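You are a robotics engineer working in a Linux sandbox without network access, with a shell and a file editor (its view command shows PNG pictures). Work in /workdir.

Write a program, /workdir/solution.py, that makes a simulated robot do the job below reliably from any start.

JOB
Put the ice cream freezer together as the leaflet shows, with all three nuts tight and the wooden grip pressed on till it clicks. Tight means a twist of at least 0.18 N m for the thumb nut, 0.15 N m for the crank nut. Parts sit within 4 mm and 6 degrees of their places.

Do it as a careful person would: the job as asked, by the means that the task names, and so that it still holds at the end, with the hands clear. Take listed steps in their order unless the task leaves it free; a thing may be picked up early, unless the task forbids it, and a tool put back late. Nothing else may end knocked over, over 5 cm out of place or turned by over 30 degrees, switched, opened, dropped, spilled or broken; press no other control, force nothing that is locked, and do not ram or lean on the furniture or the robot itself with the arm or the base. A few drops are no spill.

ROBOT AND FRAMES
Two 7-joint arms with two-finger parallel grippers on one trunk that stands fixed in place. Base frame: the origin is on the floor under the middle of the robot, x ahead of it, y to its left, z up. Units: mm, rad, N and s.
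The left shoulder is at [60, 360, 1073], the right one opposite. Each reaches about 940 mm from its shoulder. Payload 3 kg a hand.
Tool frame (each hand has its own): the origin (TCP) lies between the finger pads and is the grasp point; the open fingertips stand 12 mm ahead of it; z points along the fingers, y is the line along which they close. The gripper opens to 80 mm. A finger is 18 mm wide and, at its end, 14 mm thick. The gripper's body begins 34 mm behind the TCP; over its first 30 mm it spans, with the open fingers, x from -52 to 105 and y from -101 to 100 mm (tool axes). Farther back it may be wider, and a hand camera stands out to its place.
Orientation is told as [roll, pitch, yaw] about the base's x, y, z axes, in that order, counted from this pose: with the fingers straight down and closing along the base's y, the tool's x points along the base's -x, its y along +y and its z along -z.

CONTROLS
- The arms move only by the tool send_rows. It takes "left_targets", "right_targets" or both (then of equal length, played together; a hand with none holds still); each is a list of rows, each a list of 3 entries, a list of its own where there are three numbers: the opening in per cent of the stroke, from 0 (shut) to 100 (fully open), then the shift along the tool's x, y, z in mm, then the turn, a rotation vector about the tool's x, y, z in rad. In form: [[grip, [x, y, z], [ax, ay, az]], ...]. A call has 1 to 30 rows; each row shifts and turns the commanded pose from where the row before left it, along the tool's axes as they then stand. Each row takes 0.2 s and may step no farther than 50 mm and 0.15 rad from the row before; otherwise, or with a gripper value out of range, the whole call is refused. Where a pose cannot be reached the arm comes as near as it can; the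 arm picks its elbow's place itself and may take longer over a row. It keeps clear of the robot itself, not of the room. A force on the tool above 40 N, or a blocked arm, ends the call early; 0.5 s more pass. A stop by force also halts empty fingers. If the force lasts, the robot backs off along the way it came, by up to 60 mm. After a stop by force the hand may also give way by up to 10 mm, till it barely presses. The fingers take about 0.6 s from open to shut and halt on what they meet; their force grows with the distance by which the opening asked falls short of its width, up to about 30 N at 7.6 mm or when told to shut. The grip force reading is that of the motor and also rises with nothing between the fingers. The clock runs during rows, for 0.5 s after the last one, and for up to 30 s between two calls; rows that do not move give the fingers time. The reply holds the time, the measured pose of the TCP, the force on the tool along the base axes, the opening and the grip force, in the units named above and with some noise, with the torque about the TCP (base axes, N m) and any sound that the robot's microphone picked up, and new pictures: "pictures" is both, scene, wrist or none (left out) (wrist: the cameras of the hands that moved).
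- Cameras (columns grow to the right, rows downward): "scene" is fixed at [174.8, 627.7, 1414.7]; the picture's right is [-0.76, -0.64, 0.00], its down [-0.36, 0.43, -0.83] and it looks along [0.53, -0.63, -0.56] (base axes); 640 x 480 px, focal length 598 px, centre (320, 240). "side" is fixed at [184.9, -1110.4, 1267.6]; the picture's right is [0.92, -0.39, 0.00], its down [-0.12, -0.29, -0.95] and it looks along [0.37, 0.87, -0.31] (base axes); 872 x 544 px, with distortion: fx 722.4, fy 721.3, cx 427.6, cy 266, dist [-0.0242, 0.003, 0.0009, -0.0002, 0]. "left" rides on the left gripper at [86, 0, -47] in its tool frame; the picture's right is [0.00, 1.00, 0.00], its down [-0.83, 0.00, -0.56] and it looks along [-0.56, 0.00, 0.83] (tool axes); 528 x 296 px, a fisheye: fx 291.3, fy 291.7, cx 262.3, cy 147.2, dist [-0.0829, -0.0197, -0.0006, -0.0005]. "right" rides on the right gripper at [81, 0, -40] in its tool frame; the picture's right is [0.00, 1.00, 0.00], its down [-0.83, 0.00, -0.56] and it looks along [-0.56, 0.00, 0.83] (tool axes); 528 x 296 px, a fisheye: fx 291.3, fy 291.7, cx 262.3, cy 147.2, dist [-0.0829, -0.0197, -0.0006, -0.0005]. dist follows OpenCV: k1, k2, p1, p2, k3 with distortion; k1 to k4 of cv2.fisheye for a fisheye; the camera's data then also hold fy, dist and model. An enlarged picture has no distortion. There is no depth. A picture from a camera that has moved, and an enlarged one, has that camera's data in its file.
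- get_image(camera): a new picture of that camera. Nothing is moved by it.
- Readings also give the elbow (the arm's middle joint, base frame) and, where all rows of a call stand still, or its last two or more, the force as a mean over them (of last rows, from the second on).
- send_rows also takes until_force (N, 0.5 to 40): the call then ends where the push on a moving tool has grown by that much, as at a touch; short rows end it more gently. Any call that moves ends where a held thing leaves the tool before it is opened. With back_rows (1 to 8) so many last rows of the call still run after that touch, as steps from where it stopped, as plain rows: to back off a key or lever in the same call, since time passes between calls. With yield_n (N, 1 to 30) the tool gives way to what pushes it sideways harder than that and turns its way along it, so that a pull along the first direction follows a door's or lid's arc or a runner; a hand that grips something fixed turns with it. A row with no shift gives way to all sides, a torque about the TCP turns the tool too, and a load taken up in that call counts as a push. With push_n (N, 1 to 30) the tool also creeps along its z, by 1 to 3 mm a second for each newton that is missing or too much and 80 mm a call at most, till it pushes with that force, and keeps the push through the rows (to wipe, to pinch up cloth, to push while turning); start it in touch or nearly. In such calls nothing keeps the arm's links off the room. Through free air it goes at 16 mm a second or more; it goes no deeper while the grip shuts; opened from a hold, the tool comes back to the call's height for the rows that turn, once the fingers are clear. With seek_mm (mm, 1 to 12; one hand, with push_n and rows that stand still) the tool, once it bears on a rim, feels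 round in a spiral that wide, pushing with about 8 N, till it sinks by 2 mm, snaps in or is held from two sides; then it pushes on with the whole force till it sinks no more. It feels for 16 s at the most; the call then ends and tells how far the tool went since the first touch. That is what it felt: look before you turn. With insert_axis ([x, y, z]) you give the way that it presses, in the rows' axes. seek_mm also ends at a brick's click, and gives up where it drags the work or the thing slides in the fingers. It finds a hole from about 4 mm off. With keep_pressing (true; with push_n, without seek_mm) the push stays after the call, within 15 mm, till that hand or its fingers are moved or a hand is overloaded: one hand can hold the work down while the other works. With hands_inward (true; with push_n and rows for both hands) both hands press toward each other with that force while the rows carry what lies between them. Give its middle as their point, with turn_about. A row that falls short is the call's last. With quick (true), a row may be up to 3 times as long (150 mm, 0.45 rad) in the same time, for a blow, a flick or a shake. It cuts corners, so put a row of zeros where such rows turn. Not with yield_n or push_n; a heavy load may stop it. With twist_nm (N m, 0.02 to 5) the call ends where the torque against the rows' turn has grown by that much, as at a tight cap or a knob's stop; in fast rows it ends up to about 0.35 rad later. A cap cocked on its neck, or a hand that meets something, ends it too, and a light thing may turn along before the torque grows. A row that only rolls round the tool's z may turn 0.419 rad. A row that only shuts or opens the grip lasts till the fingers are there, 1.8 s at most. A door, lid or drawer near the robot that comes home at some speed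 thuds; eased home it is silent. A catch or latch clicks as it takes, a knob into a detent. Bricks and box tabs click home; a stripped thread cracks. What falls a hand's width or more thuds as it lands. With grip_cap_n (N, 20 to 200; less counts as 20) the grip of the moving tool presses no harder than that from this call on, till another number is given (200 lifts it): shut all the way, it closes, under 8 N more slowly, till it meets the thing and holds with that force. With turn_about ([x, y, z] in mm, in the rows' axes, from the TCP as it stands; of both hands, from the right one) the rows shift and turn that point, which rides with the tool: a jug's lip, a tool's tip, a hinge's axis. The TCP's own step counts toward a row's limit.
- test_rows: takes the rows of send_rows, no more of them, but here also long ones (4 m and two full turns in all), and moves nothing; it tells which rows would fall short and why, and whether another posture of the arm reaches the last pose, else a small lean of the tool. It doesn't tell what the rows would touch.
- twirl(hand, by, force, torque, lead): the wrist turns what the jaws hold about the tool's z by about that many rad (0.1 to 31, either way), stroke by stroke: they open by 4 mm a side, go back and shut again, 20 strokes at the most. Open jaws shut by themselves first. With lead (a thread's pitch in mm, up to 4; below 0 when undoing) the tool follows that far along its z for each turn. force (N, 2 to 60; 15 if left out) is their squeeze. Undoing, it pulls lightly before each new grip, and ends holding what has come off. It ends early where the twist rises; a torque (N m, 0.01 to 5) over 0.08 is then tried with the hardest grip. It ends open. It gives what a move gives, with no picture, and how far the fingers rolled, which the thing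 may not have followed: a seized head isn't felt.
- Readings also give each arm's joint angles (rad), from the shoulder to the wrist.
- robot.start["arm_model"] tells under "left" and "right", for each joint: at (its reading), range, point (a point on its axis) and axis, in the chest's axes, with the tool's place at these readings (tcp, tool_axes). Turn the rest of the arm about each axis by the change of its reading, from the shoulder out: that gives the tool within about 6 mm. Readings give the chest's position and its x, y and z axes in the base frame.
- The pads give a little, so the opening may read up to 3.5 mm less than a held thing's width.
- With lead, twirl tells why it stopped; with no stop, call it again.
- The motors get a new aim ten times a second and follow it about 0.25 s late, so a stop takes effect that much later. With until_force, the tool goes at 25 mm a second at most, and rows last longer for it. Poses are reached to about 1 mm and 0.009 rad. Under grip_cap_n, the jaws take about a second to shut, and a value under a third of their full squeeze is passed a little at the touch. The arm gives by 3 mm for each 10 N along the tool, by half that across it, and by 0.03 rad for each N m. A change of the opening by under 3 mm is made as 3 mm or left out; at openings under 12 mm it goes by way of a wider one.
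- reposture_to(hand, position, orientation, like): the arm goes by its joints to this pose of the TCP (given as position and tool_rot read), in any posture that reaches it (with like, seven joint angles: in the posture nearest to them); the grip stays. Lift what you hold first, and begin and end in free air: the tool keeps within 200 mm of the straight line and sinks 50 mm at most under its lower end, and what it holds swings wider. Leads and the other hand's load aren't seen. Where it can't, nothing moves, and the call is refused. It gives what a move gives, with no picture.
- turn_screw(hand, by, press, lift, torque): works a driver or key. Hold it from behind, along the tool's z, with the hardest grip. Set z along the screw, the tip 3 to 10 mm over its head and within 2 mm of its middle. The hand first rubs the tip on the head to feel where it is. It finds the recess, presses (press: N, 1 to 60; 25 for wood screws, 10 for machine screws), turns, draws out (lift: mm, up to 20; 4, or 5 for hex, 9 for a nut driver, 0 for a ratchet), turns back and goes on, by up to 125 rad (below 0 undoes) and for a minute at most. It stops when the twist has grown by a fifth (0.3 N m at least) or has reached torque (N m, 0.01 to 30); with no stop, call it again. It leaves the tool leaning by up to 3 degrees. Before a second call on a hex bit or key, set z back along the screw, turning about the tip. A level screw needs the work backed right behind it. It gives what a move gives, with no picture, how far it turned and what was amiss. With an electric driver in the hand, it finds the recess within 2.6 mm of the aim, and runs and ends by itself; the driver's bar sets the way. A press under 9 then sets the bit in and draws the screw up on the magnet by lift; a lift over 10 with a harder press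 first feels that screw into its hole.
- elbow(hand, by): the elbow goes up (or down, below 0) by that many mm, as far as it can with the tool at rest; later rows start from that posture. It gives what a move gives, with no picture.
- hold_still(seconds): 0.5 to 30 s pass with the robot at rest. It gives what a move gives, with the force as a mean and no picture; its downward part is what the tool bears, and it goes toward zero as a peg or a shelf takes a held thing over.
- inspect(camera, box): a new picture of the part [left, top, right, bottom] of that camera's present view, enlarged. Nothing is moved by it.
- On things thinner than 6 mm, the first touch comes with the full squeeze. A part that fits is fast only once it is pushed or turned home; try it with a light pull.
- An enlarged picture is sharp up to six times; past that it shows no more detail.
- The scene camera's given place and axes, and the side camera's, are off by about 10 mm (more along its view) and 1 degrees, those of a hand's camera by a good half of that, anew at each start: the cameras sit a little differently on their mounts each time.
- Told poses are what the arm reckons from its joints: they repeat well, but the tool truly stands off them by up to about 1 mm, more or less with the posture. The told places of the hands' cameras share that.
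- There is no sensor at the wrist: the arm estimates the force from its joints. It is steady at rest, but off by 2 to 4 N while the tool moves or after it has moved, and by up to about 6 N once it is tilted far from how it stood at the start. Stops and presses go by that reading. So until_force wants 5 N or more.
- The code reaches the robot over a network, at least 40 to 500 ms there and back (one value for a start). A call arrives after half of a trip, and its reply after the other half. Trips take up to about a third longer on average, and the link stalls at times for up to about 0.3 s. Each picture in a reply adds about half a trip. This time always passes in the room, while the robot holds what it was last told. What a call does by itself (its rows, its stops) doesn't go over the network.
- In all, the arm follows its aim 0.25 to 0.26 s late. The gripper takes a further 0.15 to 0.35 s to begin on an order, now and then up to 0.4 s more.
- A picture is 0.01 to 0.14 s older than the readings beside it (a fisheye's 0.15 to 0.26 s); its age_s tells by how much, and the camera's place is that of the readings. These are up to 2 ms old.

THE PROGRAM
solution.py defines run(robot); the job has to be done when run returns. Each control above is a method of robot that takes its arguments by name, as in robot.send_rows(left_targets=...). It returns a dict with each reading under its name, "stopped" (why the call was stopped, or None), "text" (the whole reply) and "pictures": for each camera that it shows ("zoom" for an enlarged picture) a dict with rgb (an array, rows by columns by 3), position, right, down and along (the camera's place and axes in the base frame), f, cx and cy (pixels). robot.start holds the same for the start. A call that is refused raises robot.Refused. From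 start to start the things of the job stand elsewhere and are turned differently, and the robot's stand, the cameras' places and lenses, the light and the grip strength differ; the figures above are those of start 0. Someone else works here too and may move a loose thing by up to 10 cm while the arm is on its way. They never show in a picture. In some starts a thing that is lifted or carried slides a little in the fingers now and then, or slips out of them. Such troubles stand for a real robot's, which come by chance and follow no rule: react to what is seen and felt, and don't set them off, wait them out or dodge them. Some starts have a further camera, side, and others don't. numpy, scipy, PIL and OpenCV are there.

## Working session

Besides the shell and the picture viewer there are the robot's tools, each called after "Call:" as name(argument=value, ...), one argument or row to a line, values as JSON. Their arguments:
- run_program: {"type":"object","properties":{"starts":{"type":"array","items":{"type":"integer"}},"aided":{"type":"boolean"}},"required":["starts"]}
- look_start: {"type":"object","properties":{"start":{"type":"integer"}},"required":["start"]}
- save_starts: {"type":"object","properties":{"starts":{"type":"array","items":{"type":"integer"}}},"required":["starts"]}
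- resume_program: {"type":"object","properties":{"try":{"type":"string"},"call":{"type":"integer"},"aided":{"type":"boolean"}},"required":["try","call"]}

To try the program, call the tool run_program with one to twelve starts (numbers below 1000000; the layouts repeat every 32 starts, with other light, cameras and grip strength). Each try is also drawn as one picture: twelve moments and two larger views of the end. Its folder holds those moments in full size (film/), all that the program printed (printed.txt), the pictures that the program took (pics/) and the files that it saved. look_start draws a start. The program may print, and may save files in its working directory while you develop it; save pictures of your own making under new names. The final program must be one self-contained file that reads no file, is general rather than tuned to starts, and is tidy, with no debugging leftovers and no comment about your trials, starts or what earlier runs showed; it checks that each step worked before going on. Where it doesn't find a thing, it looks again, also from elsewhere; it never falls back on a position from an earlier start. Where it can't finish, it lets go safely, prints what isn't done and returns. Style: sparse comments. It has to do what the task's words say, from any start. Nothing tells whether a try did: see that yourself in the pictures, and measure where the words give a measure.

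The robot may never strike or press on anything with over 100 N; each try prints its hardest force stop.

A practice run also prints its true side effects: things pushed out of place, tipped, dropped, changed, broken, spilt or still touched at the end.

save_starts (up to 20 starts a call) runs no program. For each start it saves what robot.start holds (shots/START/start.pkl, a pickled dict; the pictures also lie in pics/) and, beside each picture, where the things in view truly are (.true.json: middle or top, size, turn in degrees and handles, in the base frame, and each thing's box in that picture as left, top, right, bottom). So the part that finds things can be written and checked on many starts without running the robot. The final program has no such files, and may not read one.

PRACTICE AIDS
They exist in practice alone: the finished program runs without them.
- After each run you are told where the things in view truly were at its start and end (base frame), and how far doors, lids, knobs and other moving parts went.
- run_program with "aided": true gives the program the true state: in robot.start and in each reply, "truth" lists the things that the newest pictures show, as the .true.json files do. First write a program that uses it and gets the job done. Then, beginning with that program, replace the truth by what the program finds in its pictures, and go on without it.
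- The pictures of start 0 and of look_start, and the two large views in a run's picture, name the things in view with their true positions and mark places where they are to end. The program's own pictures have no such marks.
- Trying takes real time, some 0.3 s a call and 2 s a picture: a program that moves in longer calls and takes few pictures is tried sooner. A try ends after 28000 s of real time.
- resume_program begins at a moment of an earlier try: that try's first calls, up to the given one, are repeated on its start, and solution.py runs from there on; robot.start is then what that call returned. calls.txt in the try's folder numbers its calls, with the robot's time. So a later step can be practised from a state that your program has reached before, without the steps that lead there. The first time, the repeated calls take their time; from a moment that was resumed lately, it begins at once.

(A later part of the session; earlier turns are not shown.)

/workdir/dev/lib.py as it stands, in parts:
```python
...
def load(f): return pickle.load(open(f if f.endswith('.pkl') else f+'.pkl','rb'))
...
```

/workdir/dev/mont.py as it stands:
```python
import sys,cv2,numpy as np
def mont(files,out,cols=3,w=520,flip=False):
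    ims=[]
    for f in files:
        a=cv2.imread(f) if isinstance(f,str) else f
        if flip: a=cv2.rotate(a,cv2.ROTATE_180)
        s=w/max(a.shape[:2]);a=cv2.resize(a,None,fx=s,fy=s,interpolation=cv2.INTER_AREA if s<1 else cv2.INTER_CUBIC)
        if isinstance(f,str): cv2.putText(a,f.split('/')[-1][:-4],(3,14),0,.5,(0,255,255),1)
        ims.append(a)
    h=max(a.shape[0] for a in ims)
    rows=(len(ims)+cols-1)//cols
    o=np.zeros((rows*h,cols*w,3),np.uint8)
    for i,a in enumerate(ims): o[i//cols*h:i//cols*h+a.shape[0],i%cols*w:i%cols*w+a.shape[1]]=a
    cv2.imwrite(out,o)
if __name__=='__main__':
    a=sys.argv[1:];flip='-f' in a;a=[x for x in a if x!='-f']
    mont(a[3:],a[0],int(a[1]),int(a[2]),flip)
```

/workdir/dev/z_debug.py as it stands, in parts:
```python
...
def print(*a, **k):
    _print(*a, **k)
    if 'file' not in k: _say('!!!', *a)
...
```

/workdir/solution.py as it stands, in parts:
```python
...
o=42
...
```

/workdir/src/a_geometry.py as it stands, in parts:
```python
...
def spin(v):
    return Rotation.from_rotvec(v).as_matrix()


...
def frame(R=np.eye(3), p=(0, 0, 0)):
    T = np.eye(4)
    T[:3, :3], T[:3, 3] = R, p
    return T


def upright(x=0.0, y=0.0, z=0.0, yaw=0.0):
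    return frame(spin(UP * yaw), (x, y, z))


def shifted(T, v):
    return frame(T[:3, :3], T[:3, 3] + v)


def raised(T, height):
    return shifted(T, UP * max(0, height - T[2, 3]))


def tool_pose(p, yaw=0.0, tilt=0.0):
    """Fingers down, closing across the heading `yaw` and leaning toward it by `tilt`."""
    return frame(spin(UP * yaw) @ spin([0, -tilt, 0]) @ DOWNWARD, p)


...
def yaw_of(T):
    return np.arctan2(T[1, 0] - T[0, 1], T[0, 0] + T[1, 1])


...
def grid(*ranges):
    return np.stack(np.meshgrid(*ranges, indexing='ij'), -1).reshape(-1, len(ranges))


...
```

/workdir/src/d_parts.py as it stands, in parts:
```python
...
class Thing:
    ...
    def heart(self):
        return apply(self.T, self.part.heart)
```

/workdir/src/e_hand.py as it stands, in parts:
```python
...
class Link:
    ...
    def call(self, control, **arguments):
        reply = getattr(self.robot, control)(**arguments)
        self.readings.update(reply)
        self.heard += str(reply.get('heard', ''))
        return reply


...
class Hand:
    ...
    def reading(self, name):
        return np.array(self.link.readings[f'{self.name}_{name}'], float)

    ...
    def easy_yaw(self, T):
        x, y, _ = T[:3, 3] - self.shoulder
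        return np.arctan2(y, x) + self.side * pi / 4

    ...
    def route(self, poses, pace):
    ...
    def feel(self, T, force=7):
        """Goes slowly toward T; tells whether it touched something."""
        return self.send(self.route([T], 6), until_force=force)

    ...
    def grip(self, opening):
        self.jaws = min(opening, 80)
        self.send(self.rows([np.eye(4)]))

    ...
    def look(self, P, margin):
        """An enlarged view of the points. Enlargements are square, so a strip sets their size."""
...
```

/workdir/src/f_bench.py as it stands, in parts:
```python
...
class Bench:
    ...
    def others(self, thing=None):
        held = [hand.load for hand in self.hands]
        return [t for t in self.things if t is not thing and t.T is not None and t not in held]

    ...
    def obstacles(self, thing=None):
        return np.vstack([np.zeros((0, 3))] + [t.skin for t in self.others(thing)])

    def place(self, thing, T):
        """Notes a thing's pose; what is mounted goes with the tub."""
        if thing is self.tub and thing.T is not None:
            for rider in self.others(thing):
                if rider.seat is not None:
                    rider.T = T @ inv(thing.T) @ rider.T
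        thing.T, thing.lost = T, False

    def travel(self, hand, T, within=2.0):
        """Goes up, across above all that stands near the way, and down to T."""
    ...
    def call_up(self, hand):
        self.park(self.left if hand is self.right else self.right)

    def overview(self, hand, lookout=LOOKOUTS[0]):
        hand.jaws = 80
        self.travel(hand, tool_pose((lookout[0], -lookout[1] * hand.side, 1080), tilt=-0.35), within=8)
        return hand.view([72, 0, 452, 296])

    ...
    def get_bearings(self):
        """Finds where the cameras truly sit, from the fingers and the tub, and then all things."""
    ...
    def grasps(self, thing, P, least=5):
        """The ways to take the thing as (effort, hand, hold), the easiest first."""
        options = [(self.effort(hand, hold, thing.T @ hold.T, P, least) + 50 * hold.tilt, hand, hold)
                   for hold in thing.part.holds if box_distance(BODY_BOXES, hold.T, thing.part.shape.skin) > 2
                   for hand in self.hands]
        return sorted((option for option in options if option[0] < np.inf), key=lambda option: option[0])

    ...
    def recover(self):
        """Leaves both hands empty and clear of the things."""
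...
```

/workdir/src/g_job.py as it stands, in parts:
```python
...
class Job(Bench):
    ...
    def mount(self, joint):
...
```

View /tmp/m.png

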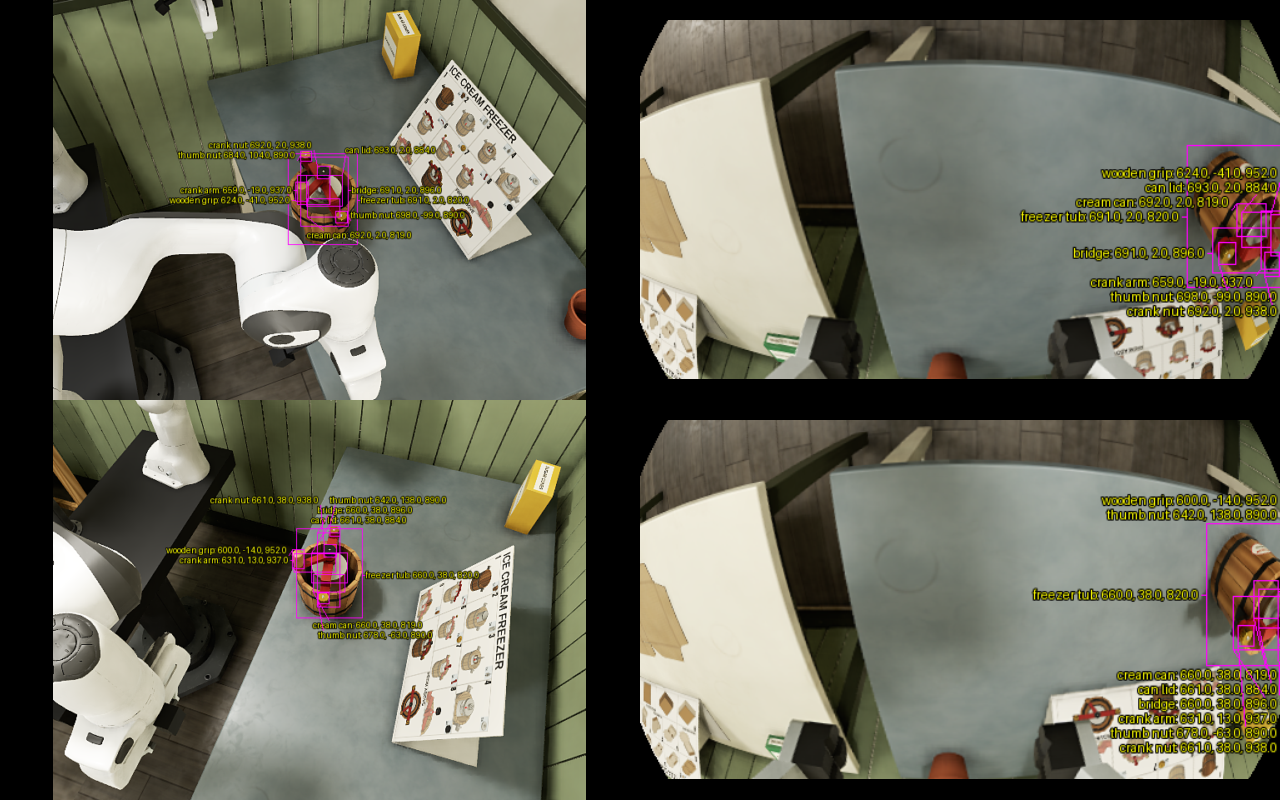

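```bash
cd /workdir; ls dev shots | head -80; cat dev/lib.py; cat dev/ed.py; python3 -c "
import pickle;s=pickle.load(open('shots/3/start.pkl','rb'));print(s.keys())"; ls shots/3 shots/3/pics; head -c 900 shots/3/pics/000_scene.true.json
```

```text
dev:
base.py
build.py
cal0.py
cal1.pkl
cal1.py
cal2.py
cal3.pkl
cal3.py
cal4.py
cal5.pkl
cal5.py
col1.py
dimfit.py
dims1.py
dims2.py
dims3.py
dims4.py
ed.py
leaf1.py
lib.py
mont.py
par1.pkl
par2.pkl
par3.pkl
scan1.py
scan2.py
scan3.py
scan4.py
tw.py
vis0.py
xh.py
z_debug.py

shots:
0
1
10
11
12
13
14
15
16
17
18
19
2
20
21
22
23
24
25
26
27
28
29
3
30
31
4
5
6
7
8
9
import sys,pickle,glob,cv2,numpy as np,time
sys.path.insert(0,'/workdir/dev')
from mont import mont
for _f in sorted(glob.glob('/workdir/src/[a-y]_*.py')): exec(compile(open(_f).read(),_f,'exec'))
np.set_printoptions(precision=2,suppress=True,linewidth=180)
def load(f): return pickle.load(open(f if f.endswith('.pkl') else f+'.pkl','rb'))
def rot(rpy): return Rotation.from_euler('xyz',rpy).as_matrix()@DOWNWARD
def mount_of(start,n):
    return Placement(inv(frame(rot(start[n+'_tool_rot']),start[n+'_position']))@camera_frame(start['pictures'][n]),[12,6,10,.015,.015,.015])
def draw(view,items,scale=1.5):
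    im=cv2.resize(view.rgb[...,::-1].copy(),None,fx=scale,fy=scale,interpolation=cv2.INTER_CUBIC)
    for k,(sh,T) in enumerate(items):
        P,_=view.outline(sh,T);P=apply(T,P);P=P[~view.covered(P)]
        for q in view.project(P):
            if abs(q).max()<3000: cv2.circle(im,tuple(np.round(((q+.5)*scale-.5)*16).astype(int)),16,[(0,255,0),(255,255,0),(255,0,255)][k%3],-1,cv2.LINE_AA,4)
    return im
def sub(f,a,b):
    f='/workdir/src/'+f if '/' not in f else f
    s=open(f).read();assert s.count(a)==1,(f,a,s.count(a));open(f,'w').write(s.replace(a,b))
def cut(f,a,b,new=''):
    f='/workdir/src/'+f if '/' not in f else f
    s=open(f).read();assert s.count(a)==1,(f,a,s.count(a));i=s.index(a);j=s.index(b,i+1) if b else len(s);open(f,'w').write(s[:i]+new+s[j:])
dict_keys(['stopped', 'text', 'clock', 'left_position', 'left_tool_rot', 'left_contact_force', 'left_moment', 'left_opening', 'left_grip_force', 'left_joint angles', 'left_elbow', 'right_position', 'right_tool_rot', 'right_contact_force', 'right_moment', 'right_opening', 'right_grip_force', 'right_joint angles', 'right_elbow', 'chest position', 'chest axes', 'pictures', 'arm_model'])
shots/3:
pics
start.pkl

shots/3/pics:
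000_left.json
000_left.png
000_left.true.json
000_right.json
000_right.png
000_right.true.json
000_scene.json
000_scene.png
000_scene.true.json
000_side.json
000_side.png
000_side.true.json
{"time_s": 0.0, "things": [{"name": "freezer tub", "centre": [816.0, 35.0, 820.0], "size": [234.0, 168.0, 161.0], "yaw": -95.0, "tilt": 0, "foot_top_z": [740.0, 901.0], "box": [312, 195, 398, 298]}, {"name": "cream can", "centre": [842.0, 259.0, 799.0], "size": [82.0, 82.0, 118.0], "yaw": -96.0, "tilt": 0, "foot_top_z": [740.0, 858.0], "handles": [[802.0, 263.0, 850.0]], "box": [396, 158, 441, 217]}, {"name": "dasher", "centre": [631.0, 144.0, 831.0], "size": [72.0, 72.0, 182.0], "yaw": -51.0, "tilt": 0, "foot_top_z": [740.0, 922.0], "handles": [[631.0, 144.0, 870.0]], "box": [296, 143, 328, 206]}, {"name": "can lid", "centre": [807.0, 396.0, 754.0], "size": [90.0, 90.0, 28.0], "yaw": -112.0, "tilt": 0, "foot_top_z": [740.0, 768.0], "handles": [[807.0, 396.0, 760.0]], "box": [410, 143, 447, 171]}, {"name": "bridge", "centre": [856.0, -276.0, 761.0], "size": [232.0, 30.0, 42.0], "yaw": -7
```

```bash
cd /workdir; cat > dev/exp_drop.py <<'E'

import pickle, random
NAMES = {'tub': 'freezer tub', 'can': 'cream can', 'lid': 'can lid'}
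class X(Job):
    def truth(self):
        for cam in ('scene', 'left', 'right'):
            for t in self.link.robot.get_image(camera=cam).get('truth', []): yield t
    def sync(self, thing, truths=None):
        name = NAMES.get(thing.part.name, thing.part.name)
        c = [t for t in (truths or list(self.truth())) if t['name'] == name]
        rivals = [o for o in self.things if o is not thing and o.part is thing.part and o.T is not None]
        c = [t for t in c if all(norm(np.array(t['centre'][:2]) - o.heart[:2]) > 15 for o in rivals)]
        if not c: return None
        t = c[0]; T = upright(*t['centre'][:2], TABLE, np.radians(t['yaw']))
        if thing.part is CRANK: T = T @ upright(-39)
        if thing.part is TUB and yaw_of(T) > 0: T = T @ upright(yaw=pi)
        self.place(thing, T); return t
    def search(self, thing, views): self.sync(thing, self.truths)
    def take(self, hand, thing, hold):
        self.call_up(hand); hand.jaws = hold.opening
        self.travel(hand, shifted(thing.T @ hold.T, UP * (thing.top + 24 - (thing.T @ hold.T)[2, 3])))
        self.sync(thing)
        hand.go(shifted(thing.T @ hold.T, UP * 25), within=1); hand.feel(thing.T @ hold.T); hand.grip(0)
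        hand.hold, hand.carried = hold, inv(hand.T) @ thing.T
        return hand.holding
def pack(v): return dict(png=cv2.imencode('.jpg', v.rgb, [1, 97])[1], f=v.f, centre=v.centre, tool=v.tool, mount=v.mount.T)
def run(robot):
    j = X(robot); j.truths = list(j.truth()); j.get_bearings()
    seed = int(j.tub.T[0, 3] * 7 + j.left.T[0, 3] * 10); rnd = random.Random(seed)
    h = j.left; h.grip(0); print('grip force', h.reading('grip_force')); h.grip(80)
    order = [j.dasher, j.can, j.bridge, j.lid] if seed % 2 else [j.crank, j.grip, j.thumb_nuts[0], j.crank_nut, j.dasher]
    heights = {CAN: 180, DASHER: 180, LID: 220, BRIDGE: 220, CRANK: 220, GRIP: 230, THUMB_NUT: 200, CRANK_NUT: 230}
    n = 0
    for thing in order:
        for k in range(3):
            try:
                g = [o for o in j.grasps(thing, j.obstacles(thing)) if o[2].firm]
                if not g: print(thing.part.name, 'no grasp'); break
                _, hand, hold = g[0]
                if not j.take(hand, thing, hold): print('missed'); j.recover(); break
                T0 = hand.T; top = shifted(T0, UP * heights[thing.part]); goal = shifted(top, np.r_[(np.array([690, 0]) - T0[:2, 3]), 0])
                if k < 2:
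                    up = len(hand.route([top], 30)); rows = hand.route([top, goal], 30)
                    at = rnd.randint(up - 3, min(len(rows) - 1, up + 3)); rows = rows[:at + 2]
                    for r in rows[at:]: r[0] = min(100, (hold.width + 30) / 0.8)
                    how = f'row {at}/{up}'
                else:
                    axis = [1, 0, 0] if thing.part in (BRIDGE, CRANK) else [0, 1, 0]
                    lift = 100 if thing.part in (BRIDGE, CRANK) else 30
                    G = shifted(T0, UP * lift); hand.go(G); hand.go(G @ frame(spin(np.array(axis) * 0.85)), within=30); how = 'tipped'
                    rows = [[min(100, (hold.width + 30) / 0.8), [0, 0, 0], [0, 0, 0]]] * 2
                j.link.heard = ''
                j.link.call('send_rows', **{hand.name + '_targets': rows}); hand.jaws = 80; hand.still = False
                hand.go(raised(hand.T, 1000), within=30)
                views = [j.overview(hand)]; p0 = thing.heart[:2].copy()
                t = j.sync(thing)
                print(thing.part.name, how, 'from', p0.round(), '->', t and (t['centre'], 'tilt', t['tilt'], 'yaw', t['yaw']), t and round(norm(np.array(t['centre'][:2]) - p0)), j.link.heard, flush=True)
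                if t is None or t['centre'][2] < 700: thing.T = None; break
                if t['tilt'] > 8 or k == 0:
                    c = np.array(t['centre']); r = max(t['size']) / 2; P = c + grid([-r, r], [-r, r], [0])
                    for a in (-0.8, 0.8):
                        T = tool_pose((*c[:2], t['foot_top_z'][1] + 100)); T = tool_pose(T[:3, 3], hand.easy_yaw(T) - hand.side * pi / 4 + a)
                        try: j.travel(hand, T, within=30)
                        except Trouble: pass
                        views.append(hand.look(P, 25))
                    n += 1
                    pickle.dump(dict(name=thing.part.name, truth=t, views=[pack(v) for v in views], others=[(o.part.name, o.T) for o in j.others(thing)]), open(f'drop{n:02d}.pkl', 'wb'))
                if t['tilt'] > 8: break
            except Trouble as e:
                print('trouble', thing.part.name, e)
                try: j.recover()
                except Trouble: pass
                break
E
cat src/[a-y]_*.py dev/exp_drop.py > solution.py; python3 -m py_compile solution.py
```

```text
(no output)
```

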